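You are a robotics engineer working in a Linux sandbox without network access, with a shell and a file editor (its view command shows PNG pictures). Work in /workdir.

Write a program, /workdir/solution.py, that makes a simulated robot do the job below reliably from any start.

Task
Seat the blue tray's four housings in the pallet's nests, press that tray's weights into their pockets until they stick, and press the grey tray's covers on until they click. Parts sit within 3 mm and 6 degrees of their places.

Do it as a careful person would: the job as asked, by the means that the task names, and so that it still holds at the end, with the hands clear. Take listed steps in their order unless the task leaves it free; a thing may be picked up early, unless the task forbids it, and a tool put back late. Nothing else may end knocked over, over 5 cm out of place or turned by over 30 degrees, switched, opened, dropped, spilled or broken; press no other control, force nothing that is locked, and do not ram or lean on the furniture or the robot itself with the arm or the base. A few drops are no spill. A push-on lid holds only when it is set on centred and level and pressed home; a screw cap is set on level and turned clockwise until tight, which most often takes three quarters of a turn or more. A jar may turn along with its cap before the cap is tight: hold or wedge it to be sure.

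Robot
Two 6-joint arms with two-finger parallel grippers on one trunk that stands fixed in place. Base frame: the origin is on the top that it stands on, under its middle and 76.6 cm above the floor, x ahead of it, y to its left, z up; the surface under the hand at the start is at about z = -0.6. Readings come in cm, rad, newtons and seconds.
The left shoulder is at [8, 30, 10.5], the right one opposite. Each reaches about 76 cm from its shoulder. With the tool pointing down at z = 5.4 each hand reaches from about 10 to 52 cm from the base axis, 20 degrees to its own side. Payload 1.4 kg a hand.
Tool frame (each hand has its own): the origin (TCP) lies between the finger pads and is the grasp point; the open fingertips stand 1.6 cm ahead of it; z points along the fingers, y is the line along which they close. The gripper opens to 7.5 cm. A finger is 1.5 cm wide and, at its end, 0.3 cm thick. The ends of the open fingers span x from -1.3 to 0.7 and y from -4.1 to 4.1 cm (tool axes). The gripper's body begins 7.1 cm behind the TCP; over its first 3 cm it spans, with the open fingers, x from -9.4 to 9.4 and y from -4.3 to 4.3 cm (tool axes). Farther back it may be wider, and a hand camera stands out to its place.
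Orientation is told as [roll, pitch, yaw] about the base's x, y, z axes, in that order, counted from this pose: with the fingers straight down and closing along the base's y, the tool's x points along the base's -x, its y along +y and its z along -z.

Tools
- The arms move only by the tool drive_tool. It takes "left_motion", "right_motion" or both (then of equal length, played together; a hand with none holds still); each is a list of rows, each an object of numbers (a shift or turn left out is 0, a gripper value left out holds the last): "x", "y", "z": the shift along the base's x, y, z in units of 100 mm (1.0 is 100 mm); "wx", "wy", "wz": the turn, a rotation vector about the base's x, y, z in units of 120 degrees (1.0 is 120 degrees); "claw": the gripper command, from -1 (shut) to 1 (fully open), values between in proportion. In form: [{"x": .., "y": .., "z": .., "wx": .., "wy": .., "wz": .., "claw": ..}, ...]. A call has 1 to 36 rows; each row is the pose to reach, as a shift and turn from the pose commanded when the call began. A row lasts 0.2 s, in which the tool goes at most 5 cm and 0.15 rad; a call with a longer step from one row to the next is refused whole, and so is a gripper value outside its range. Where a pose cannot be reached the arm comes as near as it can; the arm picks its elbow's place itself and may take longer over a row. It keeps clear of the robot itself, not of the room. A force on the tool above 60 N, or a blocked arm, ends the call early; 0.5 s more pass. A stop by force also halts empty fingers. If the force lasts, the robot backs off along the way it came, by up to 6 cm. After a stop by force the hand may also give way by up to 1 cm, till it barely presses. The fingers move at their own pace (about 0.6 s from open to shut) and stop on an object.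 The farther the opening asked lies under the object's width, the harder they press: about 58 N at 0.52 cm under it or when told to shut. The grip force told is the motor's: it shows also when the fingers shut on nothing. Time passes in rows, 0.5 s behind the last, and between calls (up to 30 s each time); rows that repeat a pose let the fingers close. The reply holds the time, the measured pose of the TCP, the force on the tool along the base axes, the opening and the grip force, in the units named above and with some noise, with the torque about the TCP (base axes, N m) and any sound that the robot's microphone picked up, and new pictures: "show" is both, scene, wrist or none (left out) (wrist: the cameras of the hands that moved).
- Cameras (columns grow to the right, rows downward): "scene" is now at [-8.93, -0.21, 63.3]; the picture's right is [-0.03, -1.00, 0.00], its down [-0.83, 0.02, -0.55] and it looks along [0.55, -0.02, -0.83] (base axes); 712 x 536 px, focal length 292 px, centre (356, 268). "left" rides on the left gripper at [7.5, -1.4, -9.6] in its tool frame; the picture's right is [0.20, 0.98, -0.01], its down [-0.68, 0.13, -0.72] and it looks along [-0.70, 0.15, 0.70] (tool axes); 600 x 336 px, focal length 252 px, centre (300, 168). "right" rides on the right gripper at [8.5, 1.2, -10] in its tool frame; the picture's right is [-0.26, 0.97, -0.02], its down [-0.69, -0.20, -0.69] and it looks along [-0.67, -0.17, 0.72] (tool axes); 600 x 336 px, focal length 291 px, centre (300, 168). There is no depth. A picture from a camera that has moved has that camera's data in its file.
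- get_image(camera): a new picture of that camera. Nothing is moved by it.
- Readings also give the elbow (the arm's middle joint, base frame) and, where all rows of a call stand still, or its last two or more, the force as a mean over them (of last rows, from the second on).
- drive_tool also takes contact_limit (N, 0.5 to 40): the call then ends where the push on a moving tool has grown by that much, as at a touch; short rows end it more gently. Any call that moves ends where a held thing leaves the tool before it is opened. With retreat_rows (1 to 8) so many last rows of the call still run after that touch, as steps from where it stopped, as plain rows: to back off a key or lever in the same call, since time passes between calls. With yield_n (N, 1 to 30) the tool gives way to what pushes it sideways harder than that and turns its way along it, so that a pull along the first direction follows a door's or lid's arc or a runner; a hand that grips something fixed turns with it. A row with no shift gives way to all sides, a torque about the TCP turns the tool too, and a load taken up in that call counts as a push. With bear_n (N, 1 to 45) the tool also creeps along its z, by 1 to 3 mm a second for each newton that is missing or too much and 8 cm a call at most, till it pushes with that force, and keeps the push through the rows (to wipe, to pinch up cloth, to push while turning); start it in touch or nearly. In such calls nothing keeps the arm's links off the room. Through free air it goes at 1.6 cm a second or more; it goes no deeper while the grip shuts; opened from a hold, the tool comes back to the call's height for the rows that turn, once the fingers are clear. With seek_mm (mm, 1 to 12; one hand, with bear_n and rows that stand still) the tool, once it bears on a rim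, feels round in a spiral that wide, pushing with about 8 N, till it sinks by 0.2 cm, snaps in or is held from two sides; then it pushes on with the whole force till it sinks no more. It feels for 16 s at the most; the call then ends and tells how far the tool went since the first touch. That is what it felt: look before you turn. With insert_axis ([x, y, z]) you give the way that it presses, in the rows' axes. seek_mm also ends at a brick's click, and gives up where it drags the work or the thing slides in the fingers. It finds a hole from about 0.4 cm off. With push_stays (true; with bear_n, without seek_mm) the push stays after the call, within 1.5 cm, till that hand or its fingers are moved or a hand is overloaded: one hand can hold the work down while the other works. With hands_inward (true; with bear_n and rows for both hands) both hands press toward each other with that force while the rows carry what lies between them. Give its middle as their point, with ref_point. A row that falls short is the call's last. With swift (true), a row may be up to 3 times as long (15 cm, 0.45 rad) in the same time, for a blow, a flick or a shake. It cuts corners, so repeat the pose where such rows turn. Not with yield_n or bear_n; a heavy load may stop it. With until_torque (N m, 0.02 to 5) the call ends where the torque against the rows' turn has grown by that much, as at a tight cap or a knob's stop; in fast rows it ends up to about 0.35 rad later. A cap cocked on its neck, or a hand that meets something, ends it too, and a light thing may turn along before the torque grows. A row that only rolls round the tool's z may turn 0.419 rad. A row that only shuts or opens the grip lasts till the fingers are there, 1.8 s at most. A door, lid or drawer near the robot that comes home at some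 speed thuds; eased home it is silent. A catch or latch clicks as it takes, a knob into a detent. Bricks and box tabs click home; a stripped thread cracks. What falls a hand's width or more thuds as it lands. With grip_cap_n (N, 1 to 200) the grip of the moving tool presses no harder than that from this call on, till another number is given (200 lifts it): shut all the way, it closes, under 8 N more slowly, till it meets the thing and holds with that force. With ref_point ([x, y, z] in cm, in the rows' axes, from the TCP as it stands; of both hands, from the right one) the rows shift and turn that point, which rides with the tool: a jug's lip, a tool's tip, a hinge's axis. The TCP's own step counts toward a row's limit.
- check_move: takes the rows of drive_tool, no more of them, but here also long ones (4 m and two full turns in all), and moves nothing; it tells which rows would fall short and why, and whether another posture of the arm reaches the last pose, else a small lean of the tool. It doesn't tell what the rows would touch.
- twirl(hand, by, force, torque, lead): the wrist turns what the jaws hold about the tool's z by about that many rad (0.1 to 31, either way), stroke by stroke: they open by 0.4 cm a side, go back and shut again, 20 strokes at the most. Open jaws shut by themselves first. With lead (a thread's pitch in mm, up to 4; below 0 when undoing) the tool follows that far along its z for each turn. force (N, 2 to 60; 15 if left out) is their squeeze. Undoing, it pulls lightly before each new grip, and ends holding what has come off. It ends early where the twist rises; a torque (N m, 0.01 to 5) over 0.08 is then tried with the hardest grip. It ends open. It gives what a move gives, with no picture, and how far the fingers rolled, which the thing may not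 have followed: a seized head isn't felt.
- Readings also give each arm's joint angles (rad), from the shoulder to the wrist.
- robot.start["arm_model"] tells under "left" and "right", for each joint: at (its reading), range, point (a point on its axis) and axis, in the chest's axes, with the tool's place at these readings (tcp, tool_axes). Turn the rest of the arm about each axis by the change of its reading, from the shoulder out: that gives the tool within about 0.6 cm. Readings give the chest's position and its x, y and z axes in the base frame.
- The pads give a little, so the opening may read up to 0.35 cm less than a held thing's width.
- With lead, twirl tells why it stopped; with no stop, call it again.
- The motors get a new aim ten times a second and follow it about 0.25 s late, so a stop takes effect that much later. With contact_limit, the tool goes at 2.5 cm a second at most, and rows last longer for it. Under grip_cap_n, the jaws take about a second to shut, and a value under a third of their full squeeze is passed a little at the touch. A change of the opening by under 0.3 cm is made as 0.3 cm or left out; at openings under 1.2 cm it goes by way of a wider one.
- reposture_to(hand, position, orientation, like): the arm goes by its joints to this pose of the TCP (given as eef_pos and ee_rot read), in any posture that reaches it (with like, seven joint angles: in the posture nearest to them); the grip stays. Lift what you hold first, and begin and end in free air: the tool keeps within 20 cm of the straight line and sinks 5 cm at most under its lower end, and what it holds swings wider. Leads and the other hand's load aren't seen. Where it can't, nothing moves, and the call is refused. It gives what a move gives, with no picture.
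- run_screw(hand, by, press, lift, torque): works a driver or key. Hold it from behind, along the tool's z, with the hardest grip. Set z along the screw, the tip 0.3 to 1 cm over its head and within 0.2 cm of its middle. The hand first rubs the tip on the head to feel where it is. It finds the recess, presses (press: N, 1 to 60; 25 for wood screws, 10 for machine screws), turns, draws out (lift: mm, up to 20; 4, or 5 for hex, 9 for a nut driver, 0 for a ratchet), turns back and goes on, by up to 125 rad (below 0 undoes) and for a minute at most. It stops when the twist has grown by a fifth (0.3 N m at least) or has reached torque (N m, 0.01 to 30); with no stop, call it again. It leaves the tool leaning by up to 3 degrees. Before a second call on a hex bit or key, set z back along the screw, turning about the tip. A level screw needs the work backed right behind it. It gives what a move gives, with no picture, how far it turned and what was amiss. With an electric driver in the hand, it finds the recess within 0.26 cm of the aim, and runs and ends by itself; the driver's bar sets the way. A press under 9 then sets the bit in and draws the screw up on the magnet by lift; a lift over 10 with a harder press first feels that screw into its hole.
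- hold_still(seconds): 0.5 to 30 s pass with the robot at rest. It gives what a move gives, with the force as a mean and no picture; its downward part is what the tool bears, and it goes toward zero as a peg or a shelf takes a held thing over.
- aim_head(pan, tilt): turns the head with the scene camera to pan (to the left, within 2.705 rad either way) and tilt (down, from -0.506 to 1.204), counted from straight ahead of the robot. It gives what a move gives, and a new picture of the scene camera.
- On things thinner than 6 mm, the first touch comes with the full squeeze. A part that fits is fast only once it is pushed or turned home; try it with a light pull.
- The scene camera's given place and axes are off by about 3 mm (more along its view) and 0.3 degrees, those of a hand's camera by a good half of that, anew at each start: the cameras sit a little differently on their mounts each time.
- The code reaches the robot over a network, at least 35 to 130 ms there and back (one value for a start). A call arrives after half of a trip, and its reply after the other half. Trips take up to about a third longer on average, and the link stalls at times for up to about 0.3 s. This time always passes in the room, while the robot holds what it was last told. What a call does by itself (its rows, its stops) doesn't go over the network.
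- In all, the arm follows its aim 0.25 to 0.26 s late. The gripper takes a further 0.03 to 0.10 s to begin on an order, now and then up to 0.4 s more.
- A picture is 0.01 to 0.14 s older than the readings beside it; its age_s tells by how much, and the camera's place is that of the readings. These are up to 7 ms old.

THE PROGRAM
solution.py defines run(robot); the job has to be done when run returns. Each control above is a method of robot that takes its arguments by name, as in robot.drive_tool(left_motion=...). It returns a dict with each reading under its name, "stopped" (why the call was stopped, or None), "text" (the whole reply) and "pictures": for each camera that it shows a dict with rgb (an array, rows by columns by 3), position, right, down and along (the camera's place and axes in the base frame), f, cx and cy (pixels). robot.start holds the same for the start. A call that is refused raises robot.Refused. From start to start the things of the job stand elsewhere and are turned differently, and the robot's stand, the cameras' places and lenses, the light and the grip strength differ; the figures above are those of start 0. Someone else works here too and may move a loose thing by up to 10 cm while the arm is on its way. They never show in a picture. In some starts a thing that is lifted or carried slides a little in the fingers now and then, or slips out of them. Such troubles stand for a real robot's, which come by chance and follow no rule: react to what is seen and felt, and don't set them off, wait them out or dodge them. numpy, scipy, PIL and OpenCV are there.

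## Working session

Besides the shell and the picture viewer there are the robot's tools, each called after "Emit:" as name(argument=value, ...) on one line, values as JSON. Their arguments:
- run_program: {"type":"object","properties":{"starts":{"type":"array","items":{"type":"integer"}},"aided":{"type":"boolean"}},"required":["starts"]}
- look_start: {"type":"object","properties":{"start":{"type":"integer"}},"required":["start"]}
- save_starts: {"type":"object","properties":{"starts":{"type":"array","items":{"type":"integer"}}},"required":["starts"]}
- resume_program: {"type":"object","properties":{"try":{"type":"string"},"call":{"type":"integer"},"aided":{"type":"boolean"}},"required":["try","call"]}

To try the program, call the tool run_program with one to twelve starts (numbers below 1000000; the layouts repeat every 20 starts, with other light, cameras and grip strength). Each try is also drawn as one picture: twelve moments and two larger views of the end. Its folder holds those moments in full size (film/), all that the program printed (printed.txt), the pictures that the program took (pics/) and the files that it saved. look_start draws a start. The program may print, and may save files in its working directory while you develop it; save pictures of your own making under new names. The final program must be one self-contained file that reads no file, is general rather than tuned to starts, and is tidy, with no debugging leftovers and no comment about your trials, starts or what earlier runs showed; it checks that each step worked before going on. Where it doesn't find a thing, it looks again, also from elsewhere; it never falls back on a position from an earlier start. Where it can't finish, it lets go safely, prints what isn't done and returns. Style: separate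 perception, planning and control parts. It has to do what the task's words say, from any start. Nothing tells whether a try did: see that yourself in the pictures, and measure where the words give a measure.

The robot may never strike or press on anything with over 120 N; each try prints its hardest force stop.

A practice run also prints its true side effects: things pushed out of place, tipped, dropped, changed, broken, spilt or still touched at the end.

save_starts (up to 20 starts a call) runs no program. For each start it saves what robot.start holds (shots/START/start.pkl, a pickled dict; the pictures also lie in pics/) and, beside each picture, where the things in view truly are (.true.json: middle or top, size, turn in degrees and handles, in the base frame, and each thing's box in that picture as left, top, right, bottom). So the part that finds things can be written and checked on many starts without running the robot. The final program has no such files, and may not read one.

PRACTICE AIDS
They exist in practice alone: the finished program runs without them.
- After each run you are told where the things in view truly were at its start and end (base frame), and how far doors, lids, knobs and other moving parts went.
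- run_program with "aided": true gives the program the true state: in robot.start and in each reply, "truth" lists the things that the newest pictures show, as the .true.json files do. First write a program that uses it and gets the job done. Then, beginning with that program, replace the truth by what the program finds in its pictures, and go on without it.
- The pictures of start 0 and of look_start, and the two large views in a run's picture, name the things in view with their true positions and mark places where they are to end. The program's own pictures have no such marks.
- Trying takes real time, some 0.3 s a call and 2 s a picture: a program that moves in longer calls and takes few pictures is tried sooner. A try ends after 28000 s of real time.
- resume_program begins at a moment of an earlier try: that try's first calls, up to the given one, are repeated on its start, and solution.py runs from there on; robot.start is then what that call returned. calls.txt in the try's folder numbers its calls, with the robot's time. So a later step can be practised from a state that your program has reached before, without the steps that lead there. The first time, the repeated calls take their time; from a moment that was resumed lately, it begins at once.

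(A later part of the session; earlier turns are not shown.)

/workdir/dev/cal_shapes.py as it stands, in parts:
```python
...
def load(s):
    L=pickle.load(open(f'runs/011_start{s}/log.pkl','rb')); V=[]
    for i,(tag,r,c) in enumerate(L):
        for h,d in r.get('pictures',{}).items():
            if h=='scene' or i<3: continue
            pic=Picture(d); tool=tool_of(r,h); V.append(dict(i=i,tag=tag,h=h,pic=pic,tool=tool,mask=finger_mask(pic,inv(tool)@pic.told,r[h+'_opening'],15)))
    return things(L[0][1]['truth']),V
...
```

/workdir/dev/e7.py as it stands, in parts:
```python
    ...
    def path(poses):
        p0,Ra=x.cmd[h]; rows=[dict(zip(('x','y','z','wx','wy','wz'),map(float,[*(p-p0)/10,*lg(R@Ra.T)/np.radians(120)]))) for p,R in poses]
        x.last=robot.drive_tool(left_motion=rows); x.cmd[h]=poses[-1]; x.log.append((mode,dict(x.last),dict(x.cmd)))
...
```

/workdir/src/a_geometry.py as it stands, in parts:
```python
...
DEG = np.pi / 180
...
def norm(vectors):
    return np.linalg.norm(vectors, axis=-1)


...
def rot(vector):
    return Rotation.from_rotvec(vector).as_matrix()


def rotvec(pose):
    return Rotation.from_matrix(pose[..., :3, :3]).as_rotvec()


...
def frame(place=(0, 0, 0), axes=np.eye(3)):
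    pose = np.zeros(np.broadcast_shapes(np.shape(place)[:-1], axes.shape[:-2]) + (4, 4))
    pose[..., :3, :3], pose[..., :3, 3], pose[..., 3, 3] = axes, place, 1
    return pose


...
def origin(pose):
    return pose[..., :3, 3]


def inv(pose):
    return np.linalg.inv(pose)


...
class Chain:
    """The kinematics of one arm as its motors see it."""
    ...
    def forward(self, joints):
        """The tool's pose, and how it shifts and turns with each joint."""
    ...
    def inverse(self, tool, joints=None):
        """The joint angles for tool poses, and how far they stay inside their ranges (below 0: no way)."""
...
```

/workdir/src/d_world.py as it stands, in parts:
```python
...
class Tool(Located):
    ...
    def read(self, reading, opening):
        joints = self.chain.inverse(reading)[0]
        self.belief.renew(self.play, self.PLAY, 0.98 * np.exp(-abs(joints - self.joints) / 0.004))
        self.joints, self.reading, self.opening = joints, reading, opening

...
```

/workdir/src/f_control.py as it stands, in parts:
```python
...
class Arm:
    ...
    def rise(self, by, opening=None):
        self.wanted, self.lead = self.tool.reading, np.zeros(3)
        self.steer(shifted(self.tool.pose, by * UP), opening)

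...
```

View /workdir/v/a.png

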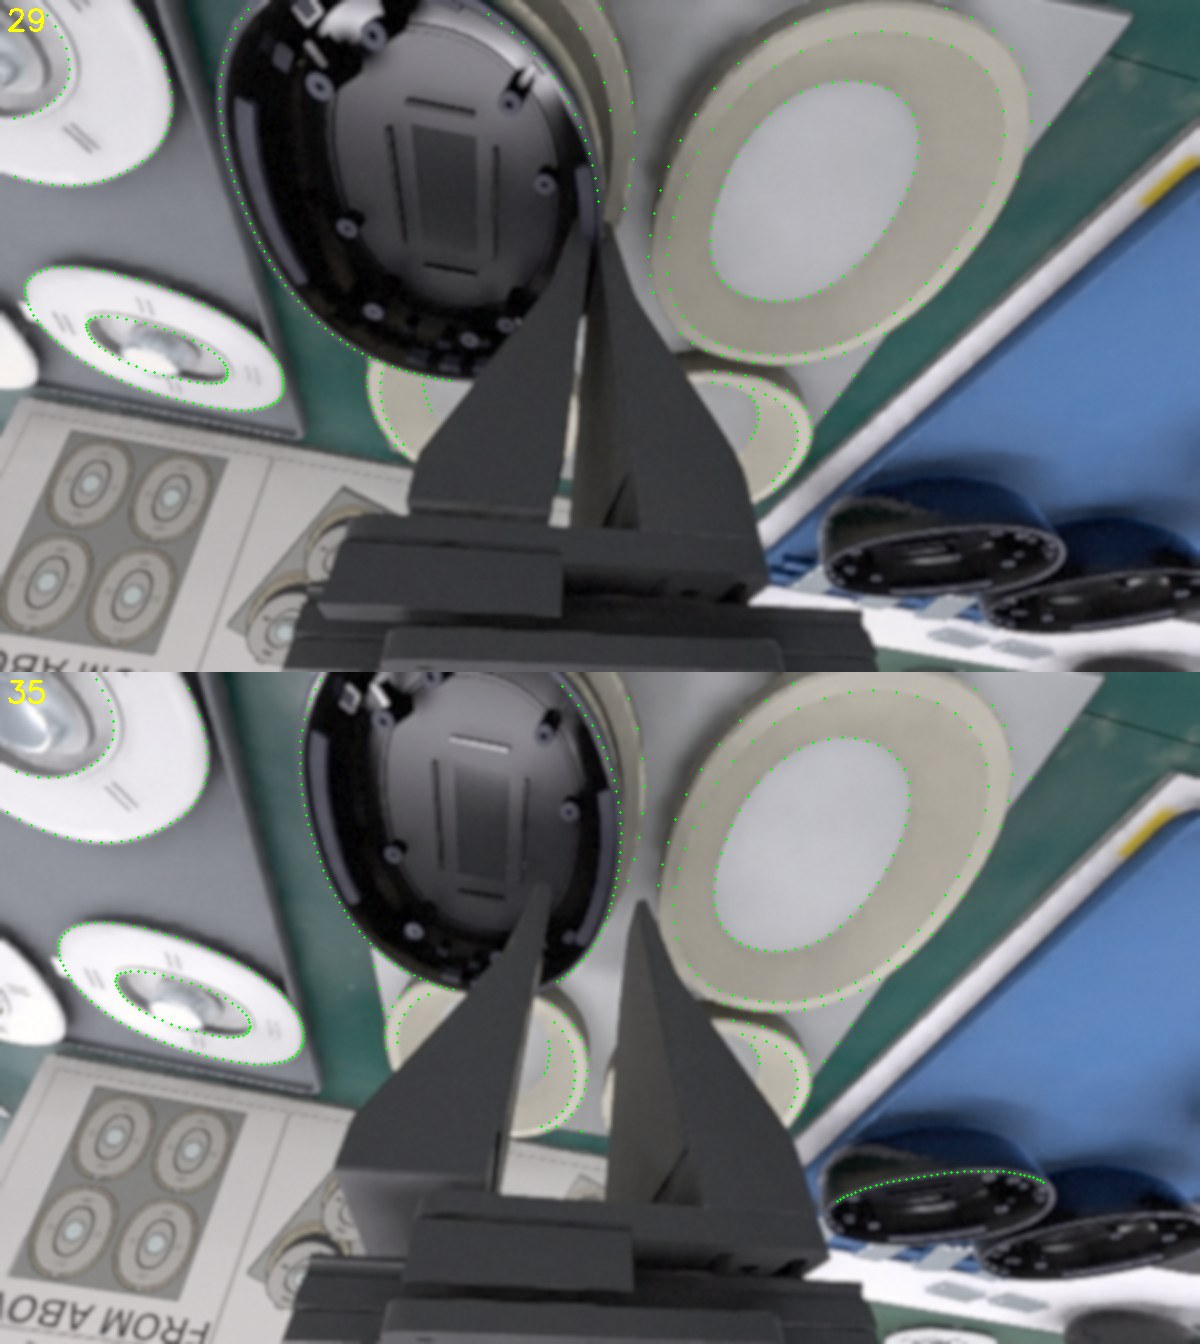

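```bash
cd /workdir && python3 - <<'E'
import cv2,numpy as np
a=cv2.imread(f'runs/013_start0/ov/0035.jpg')[0:360,280:680]
b=cv2.imread(f'runs/013_start0/ov/0037.jpg')[0:360,280:680]
cv2.imwrite('v/a.png',cv2.resize(np.hstack([a,b]),None,fx=2,fy=2,interpolation=cv2.INTER_CUBIC))
E
ls runs/013_start7/ov | tr '\n' ' '; cat dev/fake.py | head -50
```

```text
0003.jpg 0005.jpg 0007.jpg 0009.jpg 0012.jpg 0014.jpg 0016.jpg 0018.jpg 0022.jpg 0027.jpg 0029.jpg 0031.jpg 0037.jpg 0039.jpg 0042.jpg 0048.jpg 0050.jpg 0052.jpg 0058.jpg 0060.jpg 0064.jpg 0075.jpg 0077.jpg 0079.jpg 0085.jpg 0087.jpg 0090.jpg 0098.jpg 0100.jpg 0103.jpg 0109.jpg 0111.jpg 0114.jpg 0120.jpg 0122.jpg 0124.jpg 0130.jpg 0132.jpg 0135.jpg 0139.jpg 0141.jpg 0144.jpg 0150.jpg 0152.jpg 0156.jpg 0161.jpg 0163.jpg 0166.jpg 0172.jpg 0174.jpg 0177.jpg 0183.jpg 0185.jpg 0188.jpg 0194.jpg 0196.jpg 0201.jpg 0207.jpg 0209.jpg 0213.jpg 0219.jpg 0221.jpg 0229.jpg 0245.jpg 0247.jpg 0255.jpg 0259.jpg 0266.jpg 0274.jpg 0277.jpg 0279.jpg 0283.jpg 0285.jpg 0293.jpg 0296.jpg 0307.jpg # dry run: perfect arm, first scene picture, vision stubbed out
import sys,os,pickle; s=int(sys.argv[1]); os.makedirs('/tmp/fake',exist_ok=True); os.chdir('/tmp/fake')
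exec(open('/workdir/solution.py').read())
st=pickle.load(open(f'/workdir/shots/{s}/start.pkl','rb'))
if s in(1,7,10,14): st['pictures']['scene']=pickle.load(open(f'/workdir/runs/011_start{s}/log.pkl','rb'))[2][1]['pictures']['scene']
class R:
    class Refused(Exception): pass
    start=st; r={k:v for k,v in st.items() if k!='pictures'}; r['text']=''; r['stopped']=None
    def get_image(s,camera): return dict(pictures=st['pictures'])
    def drive_tool(s,**kw):
        h='left' if 'left_motion' in kw else 'right'; rows=kw[h+'_motion']; r=s.r
        M=np.array([[x[k] for k in('x','y','z','wx','wy','wz')] for x in rows]); P=frame(r[h+'_eef_pos']+10*M[:,:3],rot(M[:,3:]*120*DEG)@Rotation.from_euler('xyz',r[h+'_ee_rot']).as_matrix()@FINGERS_DOWN)
        assert norm(np.diff(np.r_[[[0,0,0]],M[:,:3]],axis=0)).max()<.5 and len(rows)<=36
        q,m=_S.job.world.tools[h].chain.inverse(P)
        if m.min()<0: _w('UNREACHABLE',m.min(),q[m.argmin()])
        r[h+'_eef_pos']=origin(P[-1]); r[h+'_ee_rot']=Rotation.from_matrix(P[-1,:3,:3]@FINGERS_DOWN).as_euler('xyz'); r['time']+=.2*len(rows)+.65
        if 'claw' in rows[-1]:
            o=(rows[-1]['claw']+1)*3.75; w=[g.width for G in GRASPS.values() for g in G if abs(g.opening-r[h+'_opening'])<1e-6]
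            r[h+'_opening']=w[0] if o==0 and w and any(f.name=='pick' for f in _tb.extract_stack()) else o
        r['heard']='snap' if any(f.name=='push' for f in _tb.extract_stack()) else None
        return dict(r)
World.observe=lambda s,c,*a,**k:(set(s.things),set()); _overlay=lambda *a:None; _S.save=False
run(R()); print('time',R.r['time'],'calls',_S.n,open('out.txt').read().count('UNREACH'))
```

View /workdir/v/a.png

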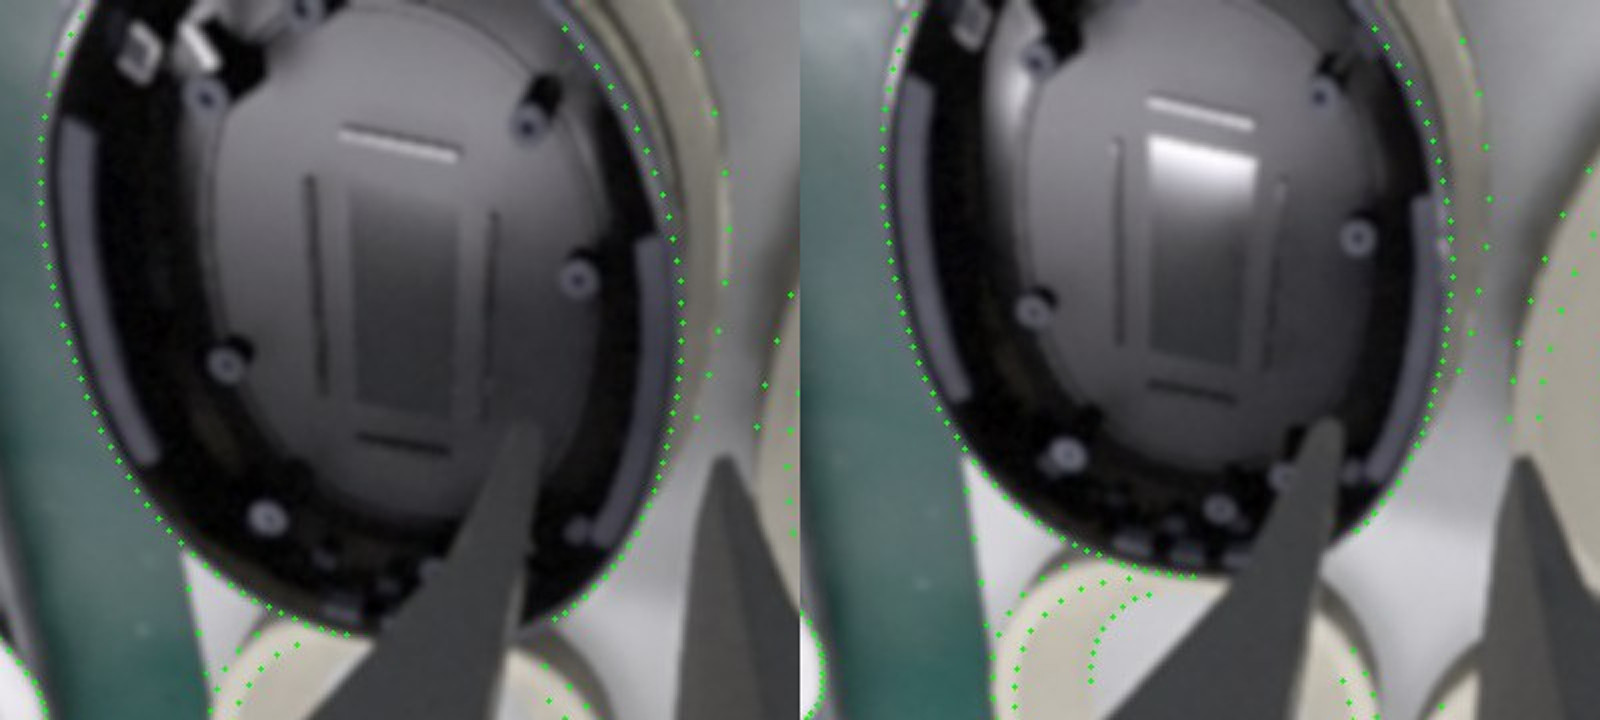

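```bash
cd /workdir && python3 - <<'E'
import pickle,numpy as np,re
for s in (0,7):
    L=pickle.load(open(f'runs/013_start{s}/log.pkl','rb'))
    txt=open(f'runs/013_start{s}/out.txt').read()
    ns=[int(m) for m in re.findall(r'let_go.rise.*\n  #(\d+) LOOK',txt)]
    for n in ns:
        T=L[n][2]['truth']; P=[t for t in T if t['name']=='nest pallet'][0]
        a=np.radians(P['yaw']); R=np.array([[np.cos(a),np.sin(a),0],[-np.sin(a),np.cos(a),0],[0,0,1]])
        print(s,n,P['centre'],[(t['centre'],t['yaw'],t['tilt']) for t in T if t['name']=='speaker housing' and np.linalg.norm(np.subtract(t['centre'],P['centre']))<12])
E
sed -n 372,440p runs/013_start7/out.txt | cut -c1-170
```

```text
0 35 [29.8, -0.7, 0.6] [([24.2, -6.6, 2.4], 6.0, 0)]
0 60 [29.8, -0.7, 0.6] [([24.3, -6.5, 2.4], 5.0, 0)]
0 80 [29.8, -0.7, 0.6] [([24.3, -6.6, 2.4], 7.0, 0)]
0 99 [29.8, -0.7, 0.6] [([24.3, -6.5, 2.4], 5.0, 0)]
0 119 [29.8, -0.7, 0.6] [([24.3, -6.5, 2.4], 5.0, 0)]
0 139 [29.8, -0.7, 0.6] [([24.3, -6.6, 2.4], 5.0, 0)]
0 158 [29.8, -0.7, 0.6] [([24.3, -6.6, 2.4], 7.0, 0)]
0 177 [29.8, -0.7, 0.6] [([24.3, -6.5, 2.4], 7.0, 0)]
0 198 [29.8, -0.7, 0.6] [([24.3, -6.6, 2.4], 7.0, 0)]
7 37 [34.1, 5.3, 0.9] [([27.6, 0.3, 2.6], -5.0, 0)]
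7 58 [34.1, 5.3, 0.9] [([27.7, 0.4, 2.6], -2.0, 0)]
7 85 [34.1, 5.3, 0.9] [([27.7, 0.4, 2.6], -2.0, 0), ([40.1, -0.2, 2.6], -2.0, 0)]
7 109 [34.1, 5.3, 0.9] [([27.7, 0.4, 2.6], -2.0, 0), ([40.1, -0.2, 2.6], -3.0, 0)]
7 130 [34.1, 5.3, 0.9] [([27.7, 0.4, 2.6], -2.0, 0), ([40.1, -0.2, 2.6], -1.0, 0)]
7 150 [34.1, 5.3, 0.9] [([27.7, 0.4, 2.6], -2.0, 0), ([40.1, -0.3, 2.6], -2.0, 0)]
7 172 [34.1, 5.3, 0.9] [([27.7, 0.4, 2.6], -2.0, 0), ([40.1, -0.2, 2.6], -2.0, 0)]
7 194 [34.1, 5.3, 0.9] [([27.7, 0.4, 2.6], -2.0, 0), ([40.1, -0.2, 2.6], -2.0, 0)]
7 219 [34.1, 5.3, 0.9] [([27.7, 0.4, 2.6], -2.0, 0), ([40.1, -0.3, 2.6], -3.0, 0)]
7 266 [34.1, 5.3, 0.9] [([27.7, 0.3, 2.6], -3.0, 0), ([40.1, -0.3, 2.6], -3.0, 0)]
7 307 [34.1, 5.3, 0.9] [([27.7, 0.4, 2.6], -3.0, 0), ([40.1, -0.3, 2.6], -3.0, 0)]
  #220 t247 g.pick.travel l12 [53.21 25.73  7.03] e [ 0.19 -0.27  0.14] F [-7  1 -2] o 3.09
  #221 LOOK W6:60/1.00/6 W7:60/1.00/4 W5:60/1.00/2 W8:60/1.00/1
       W5 err [ 0.03 -0.11  0.19] yaw 0.6 tilt 0.8/0 W6 err [ 0.05 -0.18  0.21] yaw 0.6 tilt 0.8/0 W7 err [ 0.04 -0.1   0.2 ] yaw 1.1 tilt 1.6/0
  #222 t248 pick.settle.steer l4 [52.39 25.9   3.64] e [-0.52 -0.06 -0.42] F [7 0 1] o 3.09
  #223 t249 pick.settle.steer l2 [53.39 25.99  4.27] e [0.37 0.03 0.17] F [-8  0 -2] o 3.09
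  #224 t250 pick.settle.steer l2 [52.67 26.07  3.82] e [-0.35  0.08 -0.28] F [ 6 -2  0] o 3.09
  #225 t251 pick.settle.steer l2 [53.34 26.01  4.5 ] e [0.32 0.02 0.4 ] F [-7  1 -2] o 3.09
  #226 t252 pick.settle.steer l2 [52.66 26.05  3.84] e [-0.36  0.06 -0.26] F [ 8 -1  1] o 3.09
  #227 t253 pick.settle.steer l2 [53.29 25.98  4.38] e [ 0.27 -0.02  0.28] F [-8  1 -1] o 3.09
  #228 t254 pick.settle.steer l2 [52.81 25.95  3.82] e [-0.21 -0.05 -0.28] F [ 8 -1  1] o 3.09
  #229 LOOK W6:61/1.00/4 W5:60/1.00/1 W7:54/1.00/1 W8:60/0.92/1
       W5 err [ 0.03 -0.11  0.19] yaw 0.6 tilt 0.8/0 W6 err [ 0.04 -0.18  0.22] yaw 0.5 tilt 0.8/0 W7 err [ 0.05 -0.1   0.2 ] yaw 1.0 tilt 1.5/0
  #230 t255 pick.settle.steer l2 [53.38 26.01  4.49] e [0.36 0.01 0.31] F [-7  1 -2] o 3.09
  #231 t256 pick.settle.steer l2 [52.71 26.08  3.85] e [-0.3   0.07 -0.29] F [ 7 -1  1] o 3.09
  #232 t257 pick.settle.steer l2 [53.27 26.01  4.42] e [ 0.26 -0.    0.31] F [-8  0 -2] o 3.09
  #233 t258 pick.settle.steer l2 [52.73 26.03  3.86] e [-0.28  0.01 -0.25] F [ 8 -1  1] o 3.09
  #234 t259 pick.settle.steer l2 [53.29 25.96  4.38] e [ 0.28 -0.06  0.27] F [-8  0 -1] o 3.09
  #235 t260 pick.settle.steer l2 [52.83 26.04  3.95] e [-0.18  0.02 -0.16] F [ 5 -1  0] o 3.09
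  #236 t261 pick.settle.steer l2 [53.38 25.99  4.3 ] e [ 0.37 -0.03  0.19] F [-1 -1  1] o 3.09
  #237 t262 pick.settle.steer l3 [52.37 26.07  2.92] e [-0.65  0.05 -0.17] F [ 7 -1  4] o 3.09
  #238 t263 pick.settle.steer l2 [53.39 25.93  3.18] e [ 0.37 -0.09  0.09] F [-7  0 -1] o 3.09
  #239 t264 pick.settle.steer l2 [53.17 26.05  2.98] e [ 0.15  0.03 -0.11] F [ 8 -1  4] o 3.09
  #240 t265 pick.settle.steer l2 [53.15 26.03  3.  ] e [ 0.13  0.01 -0.09] F [ 6 -2  4] o 3.09
  #241 t266 pick.settle.steer l2 [53.13 25.95  3.  ] e [ 0.11 -0.07 -0.09] F [ 8 -1  1] o 3.09
  #242 t267 pick.settle.steer l2 [53.07 26.01  3.02] e [ 0.05 -0.02 -0.07] F [ 8 -2  2] o 3.09
  #243 t268 g.pick.grip l3 [52.98 26.02  3.19] e [-0.04 -0.01  0.1 ] F [-1  0  0] o 2.11
  #244 t270 pick.rise.steer l3 [53.21 25.98  4.74] e [ 0.24 -0.04  0.05] F [-7  0 -2] o 2.1
  #245 LOOK W6:27/0.96/3 W5:60/1.00/2 W7:60/1.00/1 W8:60/0.97/0
       W5 err [ 0.03 -0.2   0.16] yaw 0.5 tilt 0.8/0 W6 err [ 0.03 -0.13  0.05] yaw 0.9 tilt 1.9/0 inhand [-0.12  0.    0.06  0.31  2.11  0.35] W7 err [ 0.05 -0.2   0.18]
> bring left W6  [27.82  0.08  2.93]
  #246 t274 g.bring.travel l17 [27.25  0.11  7.93] e [-0.31  0.15 -0.26] F [ 2 -3  0] o 2.1
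  #247 LOOK W6:27/1.00/7 P0:236/0.90/3 H4:83/0.96/11 C11:128/0.95/1
       H4 err [-0.06 -0.33  0.22] yaw -1.8 tilt 2.2/0 W6 err [-0.12 -0.35  0.29] yaw 0.5 tilt 2.1/3 inhand [-0.13 -0.    0.12  0.13  0.28  0.56]
  #248 t275 bring.settle.steer l5 [27.55 -0.16  5.18] e [0.07 0.   0.2 ] F [-2  2  0] o 2.1
  #249 t276 bring.settle.steer l2 [27.39 -0.11  4.93] e [ 0.01  0.1  -0.01] F [ 1 -1  0] o 2.1
  #250 t277 bring.settle.steer l2 [27.26 -0.2   4.91] e [-0.12  0.02 -0.03] F [-1  2 -1] o 2.1
  #251 t278 bring.settle.steer l2 [27.47 -0.3   4.98] e [ 0.09 -0.08  0.04] F [-2  4 -1] o 2.1
  #252 t279 bring.settle.steer l2 [27.47 -0.3   4.98] e [ 0.09 -0.08  0.04] F [-3  2 -1] o 2.1
  #253 t280 bring.settle.steer l2 [27.47 -0.29  4.98] e [ 0.09 -0.07  0.04] F [ 0 -1  0] o 2.1
  #254 t281 bring.settle.steer l2 [27.3  -0.14  4.79] e [-0.08  0.08 -0.15] F [ 0  0 -1] o 2.1
  #255 LOOK W6:26/1.00/1 P0:198/0.91/2 H4:84/0.90/3 C11:122/0.93/0
       H4 err [-0.07 -0.32  0.24] yaw -1.3 tilt 1.7/0 W6 err [-0.13 -0.35  0.23] yaw 0.7 tilt 2.4/2 inhand [-0.14  0.01  0.13  0.25  0.14  0.64]
  #256 t282 bring.settle.steer l2 [27.76 -0.41  5.15] e [ 0.29 -0.21  0.13] F [-3  3 -1] o 2.1
  #257 t283 bring.settle.steer l2 [27.38 -0.11  4.86] e [-0.04  0.09 -0.13] F [ 2 -3 -1] o 2.1
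  #258 t284 bring.settle.steer l2 [27.44 -0.19  4.94] e [ 0.03  0.02 -0.04] F [ 2 -3 -1] o 2.1
  #259 LOOK W6:26/1.00/0 P0:194/0.92/1 H4:87/0.93/4 C11:122/0.94/0
       H4 err [-0.07 -0.32  0.26] yaw -0.8 tilt 1.2/0 W6 err [-0.09 -0.29  0.25] yaw 0.8 tilt 2.1/2 inhand [-0.15  0.01  0.14  0.18  0.09  0.63]
< bring offset [0.05 0.54 0.88 0.38] [-0.02  0.03  0.54] 
> lower left W6 [27.63  0.07  3.16]
  #260 t285 g.lower.steer l2 [27.35 -0.05  4.77] e [-0.12  0.16 -0.12] F [ 2 -3  0] o 2.1
  #261 t286 g.lower.steer l2 [27.32 -0.11  4.73] e [-0.11  0.1   0.06] F [-1  1 -2] o 2.1
  #262 t287 g.lower.steer l2 [27.43 -0.2   4.67] e [0.   0.01 0.18] F [-3  3 -1] o 2.1
  #263 t288 g.lower.steer l2 [27.45 -0.22  4.61] e [ 0.03 -0.    0.3 ] F [ 1 -1  4] o 2.1
< lower offset [0.03 0.28 0.43 0.22] [ 0.03 -0.    0.28] 
> let_go left W6  [27.63  0.07  3.16]
  #264 t290 g.let_go.grip l3 [27.34  0.08  4.59] e [-0.08  0.3   0.28] F [ 2 -1  8] o 3.09
  #265 t291 let_go.rise.steer l3 [27.39  0.11  5.89] e [ 0.05  0.01 -0.2 ] F [ 0  0 -1] o 3.09
  #266 LOOK P0:203/0.92/2 H4:91/0.93/4 C11:128/0.95/1 W6:49/1.00/1
       H4 err [-0.13 -0.3   0.3 ] yaw 0.4 tilt 0.6/0 W6 err [-0.12 -0.28  0.26] yaw 0.1 tilt 0.4/0
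< let_go offset [0.02 0.11 0.23 1.31] [0.02 0.02 0.11] 
> press_on left W6 [27.57 -0.    3.2 ]
  #267 t292 g.press_on.steer l2 [27.61 -0.24  6.03] e [ 0.24 -0.05  0.23] F [-2  2 -1] o 0.0
  #268 t293 press_on.settle.steer l2 [27.21 -0.05  5.39] e [-0.19  0.15  0.17] F [0 1 2] o 0.0
  #269 t294 press_on.settle.steer l2 [27.28 -0.12  5.14] e [-0.12  0.08 -0.08] F [-3  3 -2] o 0.0
  #270 t295 g.press_on.steer l2 [27.42 -0.19  4.82] e [0.02 0.02 0.1 ] F [-1  0  1] o 0.0
  #271 t296 press_on.press_home.push l4 [27.29 -0.03  4.3 ] e [-0.13  0.16 -0.52] F [ 4 -1 28] o 0.0 heard: snap
  #272 t298 press_on.press_home.push l4 [27.42 -0.21  4.77] e [ 0.   -0.02 -0.05] F [-1  2  0] o 0.0
  #273 t299 press_on.rise.steer l4 [27.48 -0.21  7.66] e [ 0.06 -0.03 -0.11] F [ 1  1 -2] o 0.0
  #274 LOOK P0:262/0.90/3 H4:82/1.00/1 C11:128/0.96/0 W6:50/1.00/1
```

```bash
cd /workdir && cat > dev/jt.py <<'E'
import pickle,sys
exec(open('/workdir/src/a_geometry.py').read())
np.set_printoptions(precision=1,suppress=True,linewidth=200,floatmode='fixed',sign=' ')
FD=np.diag([-1.,1,-1])
def load(path,h):
    L=pickle.load(open(path,'rb')); ch=Chain(L[0][2],h)
    rd=lambda r:frame(r[h+'_eef_pos'],Rotation.from_euler('xyz',r[h+'_ee_rot']).as_matrix()@FD)
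    aim=rd(L[0][2]); out=[]
    for n,(nm,kw,r) in enumerate(L):
        if h+'_motion' in kw:
            A=np.array([frame(origin(aim)+10*np.array([x[k] for k in 'xyz']),rot(np.array([x[k] for k in('wx','wy','wz')])*120*DEG)@aim[:3,:3]) for x in kw[h+'_motion']]); aim=A[-1]
            out.append(dict(n=n,qc=ch.inverse(A)[0],q=ch.inverse(rd(r))[0],qr=np.array(r[h+'_joint angles'])[ch.JOINTS],F=np.array(r.get(h+'_mean force',r[h+'_contact_force'])),T=np.array(r[h+'_torque']),aim=aim,rd=rd(r),t=r['time']))
            if r['stopped'] or 'out of reach' in r['text']: aim=rd(r)
    return ch,out
if __name__=='__main__':
    ch,O=load(sys.argv[1],sys.argv[2]); a,b=map(int,sys.argv[3:5])
    f=lambda v:' '.join(f'{x:6.1f}' for x in v)
    for p,o in zip(O,O[1:]):
        if a<=o['n']<=b: print(o['n'],len(o['qc']),'dcmd',f(1e3*(o['qc'][-1]-p['qc'][-1])[:5]),'| dq',f(1e3*(o['q']-p['q'])[:5]),'| cmd-q',f(1e3*(o['qc'][-1]-o['q'])))
E
python3 dev/jt.py runs/013_start7/log.pkl left 220 270
```

```text
220 12 dcmd -471.9  233.8 -407.8   99.0   97.7 | dq -471.6  242.7 -429.8  111.6   92.5 | cmd-q   -2.7   -0.1    6.6    4.2    4.2  -13.1
222 4 dcmd   -1.8  -70.8  252.2 -178.4   -0.4 | dq   -0.9  -73.7  277.8 -175.9    0.4 | cmd-q   -3.6    2.8  -18.9    1.7    3.4  -13.2
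223 2 dcmd   -1.8   30.9  -71.2   35.4   -0.2 | dq   -3.4   33.4  -89.1   29.7   -0.3 | cmd-q   -2.1    0.3   -1.0    7.5    3.5   -6.6
224 2 dcmd    0.2  -22.3   46.6  -24.2    0.1 | dq   -0.2  -16.0   49.5   -9.5    0.7 | cmd-q   -1.7   -6.0   -4.0   -7.3    2.9   -6.1
225 2 dcmd    0.7   22.3  -49.3   27.1    0.1 | dq   -0.3   10.3  -48.0   11.7   -0.7 | cmd-q   -0.8    6.0   -5.3    8.0    3.7   -6.3
226 2 dcmd    0.6  -21.1   50.7  -29.6    0.1 | dq    0.4  -14.3   54.6  -16.2   -0.5 | cmd-q   -0.5   -0.7   -9.3   -5.4    4.3   -3.9
227 2 dcmd    0.3   22.5  -49.3   26.7    0.1 | dq    0.4    9.0  -39.9    6.8    0.4 | cmd-q   -0.7   12.7  -18.7   14.6    4.0   -4.1
228 2 dcmd    0.0  -17.6   40.9  -23.3    0.0 | dq    1.7    3.0   18.2    2.7    0.8 | cmd-q   -2.3   -7.9    4.0  -11.4    3.2   -5.5
230 2 dcmd   -0.4   10.3  -30.3   18.1    0.4 | dq   -2.4   -2.6  -23.7   -1.7   -1.5 | cmd-q   -0.2    5.0   -2.6    8.3    5.1   -7.0
231 2 dcmd    0.2  -21.7   50.7  -28.2   -0.0 | dq   -0.3  -11.3   48.1  -11.7   -0.2 | cmd-q    0.2   -5.4   -0.0   -8.1    5.3   -4.5
232 2 dcmd    0.5   19.3  -43.0   23.9    0.1 | dq    0.6    1.6  -27.3    0.6    0.0 | cmd-q    0.2   12.3  -15.8   15.3    5.3   -2.6
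233 2 dcmd    0.2  -16.3   38.9  -22.6    0.0 | dq    0.4   -3.4   30.0   -3.5   -0.3 | cmd-q   -0.0   -0.6   -6.8   -3.8    5.6   -2.4
234 2 dcmd   -0.2   17.4  -39.6   22.2   -0.0 | dq    0.5    4.9  -31.2    3.2    0.4 | cmd-q   -0.8   11.9  -15.2   15.1    5.2   -3.2
235 2 dcmd   -0.5  -17.4   39.9  -22.5   -0.1 | dq   -0.4   -0.6   19.5    2.0    1.7 | cmd-q   -0.9   -4.9    5.2   -9.4    3.4   -5.0
236 2 dcmd    0.1   11.2  -25.3   14.2   -0.0 | dq   -0.4    6.8  -27.9    0.2   -1.8 | cmd-q   -0.4   -0.5    7.8    4.5    5.2   -2.6
237 3 dcmd   -0.0  -25.8   93.6  -67.9   -0.0 | dq    0.1  -28.2  109.1  -49.9    0.5 | cmd-q   -0.6    1.8   -7.7  -13.4    4.7   -4.4
238 2 dcmd   -0.1   33.9  -67.8   33.9   -0.0 | dq    1.1   24.1  -56.9    3.7   -0.2 | cmd-q   -1.8   11.6  -18.6   16.8    4.9   -3.8
239 2 dcmd   -0.9  -19.8   39.3  -19.5   -0.1 | dq   -1.9   -1.9   12.0   -1.1    0.7 | cmd-q   -0.8   -6.3    8.7   -1.6    4.1   -4.6
240 2 dcmd    0.5   -6.9    9.6   -2.7    0.1 | dq    0.4   -4.8    7.9   -5.2   -0.1 | cmd-q   -0.6   -8.4   10.4    0.9    4.3   -4.4
241 2 dcmd    0.2   -6.0    8.4   -2.5    0.0 | dq    1.7   -4.4    8.1   -5.7   -0.2 | cmd-q   -2.1  -10.0   10.7    4.1    4.5   -3.9
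242 2 dcmd   -1.0   -5.2    7.1   -1.8   -0.1 | dq   -1.3  -13.0   22.9  -15.0   -0.3 | cmd-q   -1.7   -2.3   -5.1   17.2    4.6   -5.5
243 3 dcmd    0.0   -0.0    0.0   -0.0    0.0 | dq    0.1    2.8  -11.7   13.8    0.4 | cmd-q   -1.8   -5.0    6.5    3.4    4.3   -5.6
244 3 dcmd    1.9   14.6  -84.0   64.5   -4.2 | dq   -0.5   10.7  -82.0   61.5   -2.8 | cmd-q    0.6   -1.1    4.6    6.4    2.8    0.5
246 17 dcmd  798.7 -622.6  868.6 -276.8   93.4 | dq  800.5 -621.3  880.1 -266.6   89.7 | cmd-q   -1.2   -2.5   -6.9   -3.8    6.5    5.0
248 5 dcmd   12.4  104.4  -26.8   -2.2   19.9 | dq    9.4   97.8  -28.2   -3.5   20.7 | cmd-q    1.7    4.1   -5.5   -2.6    5.7   -6.5
249 2 dcmd    2.8    0.8    6.3   -5.8   -2.4 | dq    2.0   -1.3   12.2   -8.9   -1.1 | cmd-q    2.5    6.3  -11.4    0.5    4.4   -5.9
250 2 dcmd    1.3    2.0   -3.2    1.2    0.1 | dq    4.2    0.0    0.8   -0.7    0.1 | cmd-q   -0.4    8.2  -15.4    2.4    4.4   -5.8
251 2 dcmd   -1.5    2.2   -4.0    1.7   -0.1 | dq   -2.4    3.4   -7.9    0.2    0.6 | cmd-q    0.5    7.0  -11.4    3.9    3.6   -5.6
252 2 dcmd    0.4   -3.0    5.5   -2.5    0.0 | dq    0.0    0.0    0.0    0.0    0.0 | cmd-q    0.8    4.0   -5.9    1.4    3.6   -5.3
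253 2 dcmd    0.4   -3.0    5.5   -2.4    0.0 | dq   -0.2   -0.4    0.6   -0.0    0.1 | cmd-q    1.4    1.5   -1.1   -1.0    3.5   -6.7
254 2 dcmd    0.5   -2.8    5.1   -2.3    0.0 | dq    1.3   -1.5    9.9   -2.7    0.4 | cmd-q    0.7    0.1   -5.8   -0.6    3.2   -6.0
256 2 dcmd   -6.9   -3.0   -2.6   -0.5   -9.9 | dq   -6.1    1.3  -16.7   -0.1   -2.3 | cmd-q   -0.1   -4.2    8.3   -1.0   -4.5   -4.5
257 2 dcmd    2.6   -8.1   16.6   -7.1   -0.4 | dq    2.7   -1.5   14.3    2.1   -0.6 | cmd-q   -0.3  -10.8   10.6  -10.2   -4.2   -1.5
258 2 dcmd    0.6    2.1   -6.4    4.6   -0.1 | dq   -0.0   -0.3   -2.9   -0.2    0.1 | cmd-q    0.4   -8.5    7.2   -5.4   -4.4   -2.4
260 2 dcmd   -3.9   -3.0    7.1   -8.2   -6.3 | dq   -4.1   -4.3   13.8   -8.8   -8.1 | cmd-q    0.5   -7.1    0.5   -4.8   -2.5    4.7
261 2 dcmd    0.9    7.2   -4.5   -0.9   -0.0 | dq    2.7    1.2   -0.3   -1.2    2.3 | cmd-q   -1.2   -1.2   -3.7   -4.5   -4.8    4.5
262 2 dcmd   -0.2    5.9    0.5   -6.2   -0.0 | dq   -1.1    4.9   -4.6   -1.0   -0.5 | cmd-q   -0.4   -0.2    1.4   -9.7   -4.4    3.3
263 2 dcmd    0.3    3.1    8.0  -10.8    0.0 | dq   -0.6    0.1    2.4   -4.2   -1.2 | cmd-q    0.5    2.9    6.9  -16.3   -3.2    4.4
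264 3 dcmd    0.0    0.0    0.0    0.0    0.0 | dq   -1.3   -0.8    2.1    9.7    2.8 | cmd-q    1.8    3.7    4.9  -26.0   -5.9    7.7
265 3 dcmd   -2.1  -15.4  -48.7   81.5    5.9 | dq   -0.7  -10.6  -37.5   46.7    1.4 | cmd-q    0.4   -1.1   -6.4    8.8   -1.5    2.5
267 2 dcmd  -37.6   65.3  -73.9   66.3  -97.0 | dq  -37.7   61.6  -82.5   70.8  -87.5 | cmd-q    0.5    2.5    2.3    4.3  -10.9   -7.4
268 2 dcmd    2.3    0.9   28.6  -29.1    0.4 | dq    3.7    2.0   24.4  -12.4   -2.2 | cmd-q   -0.9    1.4    6.5  -12.4   -8.4   -5.3
269 2 dcmd   -0.8    7.4   -6.2   -1.2   -0.0 | dq   -0.4    8.3   -2.0   -3.5   -0.4 | cmd-q   -1.3    0.5    2.4  -10.1   -7.9   -5.7
270 2 dcmd   -0.5    7.4    7.0  -14.3   -0.0 | dq   -1.5    5.1    5.0  -12.8    0.4 | cmd-q   -0.4    2.8    4.4  -11.6   -8.4   -6.7
```

```bash
cd /workdir && cat > /tmp/a.py <<'E'
import sys; sys.path.insert(0,'dev')
from jt import *
ch,O=load('runs/013_start7/log.pkl','left')
f=lambda v:' '.join(f'{x:6.1f}' for x in v)
g=lambda v:' '.join(f'{x:5.2f}' for x in v)
for p,o in zip(O,O[1:]):
    if 220<=o['n']<=262:
        J=ch.forward(o['q'])[1]; tau=-(J[:,:3]@o['F']/100+J[:,3:]@o['T'])
        print(o['n'],f"{o['t']-p['t']:.2f}",'d',g((origin(o['aim'])-origin(p['aim']))[[0,2]]),'aim-rd',g(origin(o['aim'])-origin(o['rd'])),f(1e3*rotvec(o['aim']@inv(o['rd']))),'| cmd-q',f(1e3*(o['qc'][-1]-o['q'])[:4]),'| tau',g(tau[:5]),'|',f(1e3*(o['qr']-o['q'])[1:4]))
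E
python3 /tmp/a.py; python3 - <<'E'
import pickle
L=pickle.load(open('/workdir/runs/013_start7/log.pkl','rb')); print(L[227][1]); print(L[227][2]['text'])
E
```

```text
220 3.50 d 12.73 -1.12 aim-rd -0.19  0.27 -0.14    6.7   10.1   -9.8 | cmd-q   -2.7   -0.1    6.6    4.2 | tau  0.15 -1.05 -1.60 -1.64 -0.07 |   -4.4    7.0   -2.8
222 1.60 d -0.24 -2.93 aim-rd  0.39  0.25  0.32    3.5  -15.0   -9.1 | cmd-q   -3.6    2.8  -18.9    1.7 | tau  0.20  0.94  1.84  1.71 -0.03 |   -0.7    1.2    0.2
223 0.90 d  0.47  0.33 aim-rd -0.14  0.20  0.02    4.9    6.3   -4.0 | cmd-q   -2.1    0.3   -1.0    7.5 | tau -0.23 -1.18 -1.96 -1.82  0.09 |   -2.1    3.3   -1.5
224 1.00 d -0.26 -0.12 aim-rd  0.32  0.13  0.35    2.1  -17.6   -4.1 | cmd-q   -1.7   -6.0   -4.0   -7.3 | tau -0.54  0.54  1.41  1.47  0.19 |    4.9   -8.2    3.9
225 0.90 d  0.24  0.19 aim-rd -0.11  0.14 -0.14    5.2    8.2   -5.1 | cmd-q   -0.8    6.0   -5.3    8.0 | tau  0.10 -1.25 -1.83 -1.60  0.00 |   -2.3    3.8   -2.8
226 1.00 d -0.22 -0.28 aim-rd  0.35  0.09  0.24    3.4  -15.8   -2.8 | cmd-q   -0.5   -0.7   -9.3   -5.4 | tau -0.38  1.08  2.01  1.88  0.14 |    2.0   -2.8    1.4
227 1.00 d  0.25  0.18 aim-rd -0.03  0.12 -0.12    5.2    8.2   -3.0 | cmd-q   -0.7   12.7  -18.7   14.6 | tau -0.00 -1.04 -1.90 -1.82  0.02 |    2.0   -3.9    1.6
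228 0.90 d -0.19 -0.20 aim-rd  0.26  0.16  0.24    2.5  -15.6   -2.8 | cmd-q   -2.3   -7.9    4.0  -11.4 | tau -0.36  0.86  1.81  1.80  0.15 |   -1.0    3.8   -3.1
230 1.20 d  0.15  0.27 aim-rd -0.17  0.14 -0.15    6.8   10.1   -6.1 | cmd-q   -0.2    5.0   -2.6    8.3 | tau  0.07 -1.46 -2.04 -1.72  0.00 |    1.5   -2.5    0.6
231 0.90 d -0.26 -0.26 aim-rd  0.24  0.08  0.23    4.6  -14.0   -4.1 | cmd-q    0.2   -5.4   -0.0   -8.1 | tau -0.34  0.73  1.72  1.74  0.16 |   -1.2    1.4   -1.7
232 1.00 d  0.21  0.18 aim-rd -0.10  0.10 -0.16    6.6   11.2   -2.1 | cmd-q    0.2   12.3  -15.8   15.3 | tau -0.21 -1.15 -1.95 -1.79  0.08 |    0.2    1.6   -0.3
233 0.90 d -0.18 -0.21 aim-rd  0.26  0.08  0.18    4.9  -11.8   -1.7 | cmd-q   -0.0   -0.6   -6.8   -3.8 | tau -0.24  0.73  1.75  1.79  0.14 |    0.6   -1.3   -0.7
234 1.00 d  0.20  0.18 aim-rd -0.11  0.15 -0.16    6.6   11.3   -1.8 | cmd-q   -0.8   11.9  -15.2   15.1 | tau -0.42 -0.82 -1.80 -1.84  0.21 |    0.7    0.9    0.0
235 1.00 d -0.19 -0.19 aim-rd  0.16  0.11  0.08    3.2   -9.5   -3.7 | cmd-q   -0.9   -4.9    5.2   -9.4 | tau -0.19  0.16  0.93  1.13  0.08 |   -0.7    0.4    0.0
236 0.90 d  0.13  0.11 aim-rd -0.26  0.14 -0.15    6.5   11.3   -1.5 | cmd-q   -0.4   -0.5    7.8    4.5 | tau -0.51  0.61  0.23 -0.11  0.22 |    1.4   -1.7    0.8
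237 1.20 d -0.25 -1.15 aim-rd  0.50  0.08  0.08    3.5  -19.7   -3.2 | cmd-q   -0.6    1.8   -7.7  -13.4 | tau -0.02  2.09  2.34  1.48 -0.02 |    1.6   -1.8    2.8
238 0.90 d  0.46  0.12 aim-rd -0.06  0.19 -0.06    6.1    9.3   -1.3 | cmd-q   -1.8   11.6  -18.6   16.8 | tau -0.16 -1.08 -1.84 -1.65  0.09 |    0.5    2.1   -0.9
239 1.00 d -0.26 -0.06 aim-rd -0.10  0.13  0.08    4.7    0.4   -3.3 | cmd-q   -0.8   -6.3    8.7   -1.6 | tau -0.20  2.29  2.59  1.74  0.14 |   -1.6    2.1   -1.8
240 1.00 d -0.10  0.08 aim-rd -0.18  0.14  0.14    5.0    2.4   -3.2 | cmd-q   -0.6   -8.4   10.4    0.9 | tau -0.50  2.12  2.35  1.56  0.20 |   -1.9    5.2   -3.7
241 0.90 d -0.09  0.07 aim-rd -0.25  0.21  0.20    5.3    4.3   -1.2 | cmd-q   -2.1  -10.0   10.7    4.1 | tau -0.21  1.18  2.08  1.87  0.09 |   -1.4    2.1   -2.0
242 1.00 d -0.08  0.07 aim-rd -0.27  0.21  0.25    6.1    9.3   -3.2 | cmd-q   -1.7   -2.3   -5.1   17.2 | tau -0.66  1.72  2.46  1.94  0.24 |    1.5   -1.8    1.0
243 1.30 d  0.00  0.00 aim-rd -0.18  0.20  0.08    5.3    4.3   -3.2 | cmd-q   -1.8   -5.0    6.5    3.4 | tau -0.11  0.05 -0.10 -0.17  0.08 |    0.7    1.8   -0.9
244 1.20 d  0.16  1.42 aim-rd -0.24  0.04 -0.05    3.5    9.6    0.3 | cmd-q    0.6   -1.1    4.6    6.4 | tau -0.11 -1.04 -1.81 -1.67  0.05 |   -2.0    2.9   -2.4
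246 4.10 d -25.41  3.50 aim-rd  0.31 -0.15  0.26   -6.8  -12.9    7.1 | cmd-q   -1.2   -2.5   -6.9   -3.8 | tau -0.16  0.24  1.07  0.85  0.09 |    0.3   -1.2   -1.8
248 1.80 d  0.14 -3.03 aim-rd  0.15 -0.11 -0.02    1.2   -6.9   -7.8 | cmd-q    1.7    4.1   -5.5   -2.6 | tau -0.04 -0.34 -1.06 -0.81 -0.00 |    0.5    1.0    0.6
249 1.00 d -0.15 -0.18 aim-rd  0.16 -0.21  0.05   -0.2   -6.3   -8.0 | cmd-q    2.5    6.3  -11.4    0.5 | tau  0.10  0.01  0.43  0.36 -0.02 |   -0.2    0.8   -1.5
250 0.90 d -0.01  0.01 aim-rd  0.28 -0.19  0.07   -0.3   -6.3   -5.1 | cmd-q   -0.4    8.2  -15.4    2.4 | tau  0.06 -0.44 -0.92 -0.60 -0.04 |   -0.2   -1.0   -0.8
251 1.00 d  0.08  0.02 aim-rd  0.16 -0.11  0.02    2.5   -3.2   -5.8 | cmd-q    0.5    7.0  -11.4    3.9 | tau  0.16 -0.51 -1.60 -1.20 -0.11 |   -0.6    1.9   -1.0
252 1.00 d -0.06 -0.03 aim-rd  0.09 -0.05 -0.01    2.5   -3.2   -5.8 | cmd-q    0.8    4.0   -5.9    1.4 | tau -0.46 -0.61 -1.47 -0.99  0.20 |   -0.6    1.9   -1.0
253 0.90 d -0.06 -0.03 aim-rd  0.03 -0.00 -0.03    2.5   -3.2   -7.8 | cmd-q    1.4    1.5   -1.1   -1.0 | tau -0.09  0.20  0.36  0.19  0.08 |   -0.2    1.3   -1.0
254 1.00 d -0.06 -0.03 aim-rd  0.14 -0.10  0.13   -2.3   -6.4   -6.4 | cmd-q    0.7    0.1   -5.8   -0.6 | tau -0.10 -0.55 -0.44 -0.09 -0.00 |    0.3   -0.6   -0.3
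256 1.20 d  0.14  0.19 aim-rd -0.18  0.13 -0.04    0.2    5.3   -4.7 | cmd-q   -0.1   -4.2    8.3   -1.0 | tau -0.33 -0.67 -1.51 -0.99  0.09 |   -0.1   -0.9   -0.1
257 0.90 d -0.25 -0.12 aim-rd -0.05 -0.03  0.13  -10.6   -3.2   -1.6 | cmd-q   -0.3  -10.8   10.6  -10.2 | tau -0.03 -0.04  0.79  0.77 -0.04 |   -1.6    1.8   -2.2
258 1.00 d  0.02  0.08 aim-rd -0.09 -0.02  0.13   -7.6   -0.8   -3.0 | cmd-q    0.4   -8.5    7.2   -5.4 | tau  0.08 -0.10  0.97  0.98 -0.02 |   -1.3    1.7   -2.0
260 1.10 d  0.04 -0.06 aim-rd  0.04 -0.17  0.24  -11.0   -5.1    3.9 | cmd-q    0.5   -7.1    0.5   -4.8 | tau  0.06  0.16  1.08  0.90 -0.03 |   -1.0    2.0   -1.1
261 1.00 d  0.05 -0.14 aim-rd  0.12 -0.22  0.14  -10.8   -2.1    5.3 | cmd-q   -1.2   -1.2   -3.7   -4.5 | tau  0.02 -0.81 -1.00 -0.44 -0.07 |   -0.2    0.3    0.0
262 1.00 d  0.07 -0.22 aim-rd  0.08 -0.21 -0.02   -9.7   -1.9    3.3 | cmd-q   -0.4   -0.2    1.4   -9.7 | tau -0.37 -0.57 -1.41 -0.97  0.11 |   -0.1   -0.1   -0.9
{'left_motion': [{'x': 0.02516849559422383, 'y': -0.0036280118767649584, 'z': 0.017988786354053855, 'wx': 5.605328787166478e-06, 'wy': -4.157951594329061e-07, 'wz': 2.983441677363236e-05}, {'x': 0.02516849559422383, 'y': -0.0036280118767649584, 'z': 0.017988786354053855, 'wx': 5.60532878716646e-06, 'wy': -4.15795159434055e-07, 'wz': 2.983441677362635e-05}]}
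time: 253.2
left_eef_pos: [53.29, 25.98, 4.38]
left_ee_rot: [-0.007, -0.129, -0.155]
left_contact_force: [-7.6, 0.6, -1.3]
left_torque: [-0.02, -0.02, 0.02]
left_opening: 3.09
left_grasp_force: 0.1
left_joint angles: [0.086, 0.969, 0.0, 0.709, 1.335, 1.555, -0.068]
left_elbow: [29.69, 28.0, 25.41]
right_eef_pos: [18.8, -53.6, 14.32]
right_ee_rot: [0.014, -0.066, -1.075]
right_contact_force: [1.4, -2.0, 1.0]
right_torque: [0.02, 0.02, -0.02]
right_opening: 7.5
right_grasp_force: 0.1
right_joint angles: [-1.082, 0.094, 0.0, 1.646, 1.335, 1.557, -0.007]
right_elbow: [8.1, -34.01, 36.79]
left joints allow a turn about the tool's z of: [1.92, -2.094]
chest position: [0.0, 0.0, 10.49]
chest axes: [[1.0, 0.0, 0.0], [0.0, 1.0, 0.0], [0.0, 0.0, 1.0]]
head pan, tilt: [0.187, 1.018]
```

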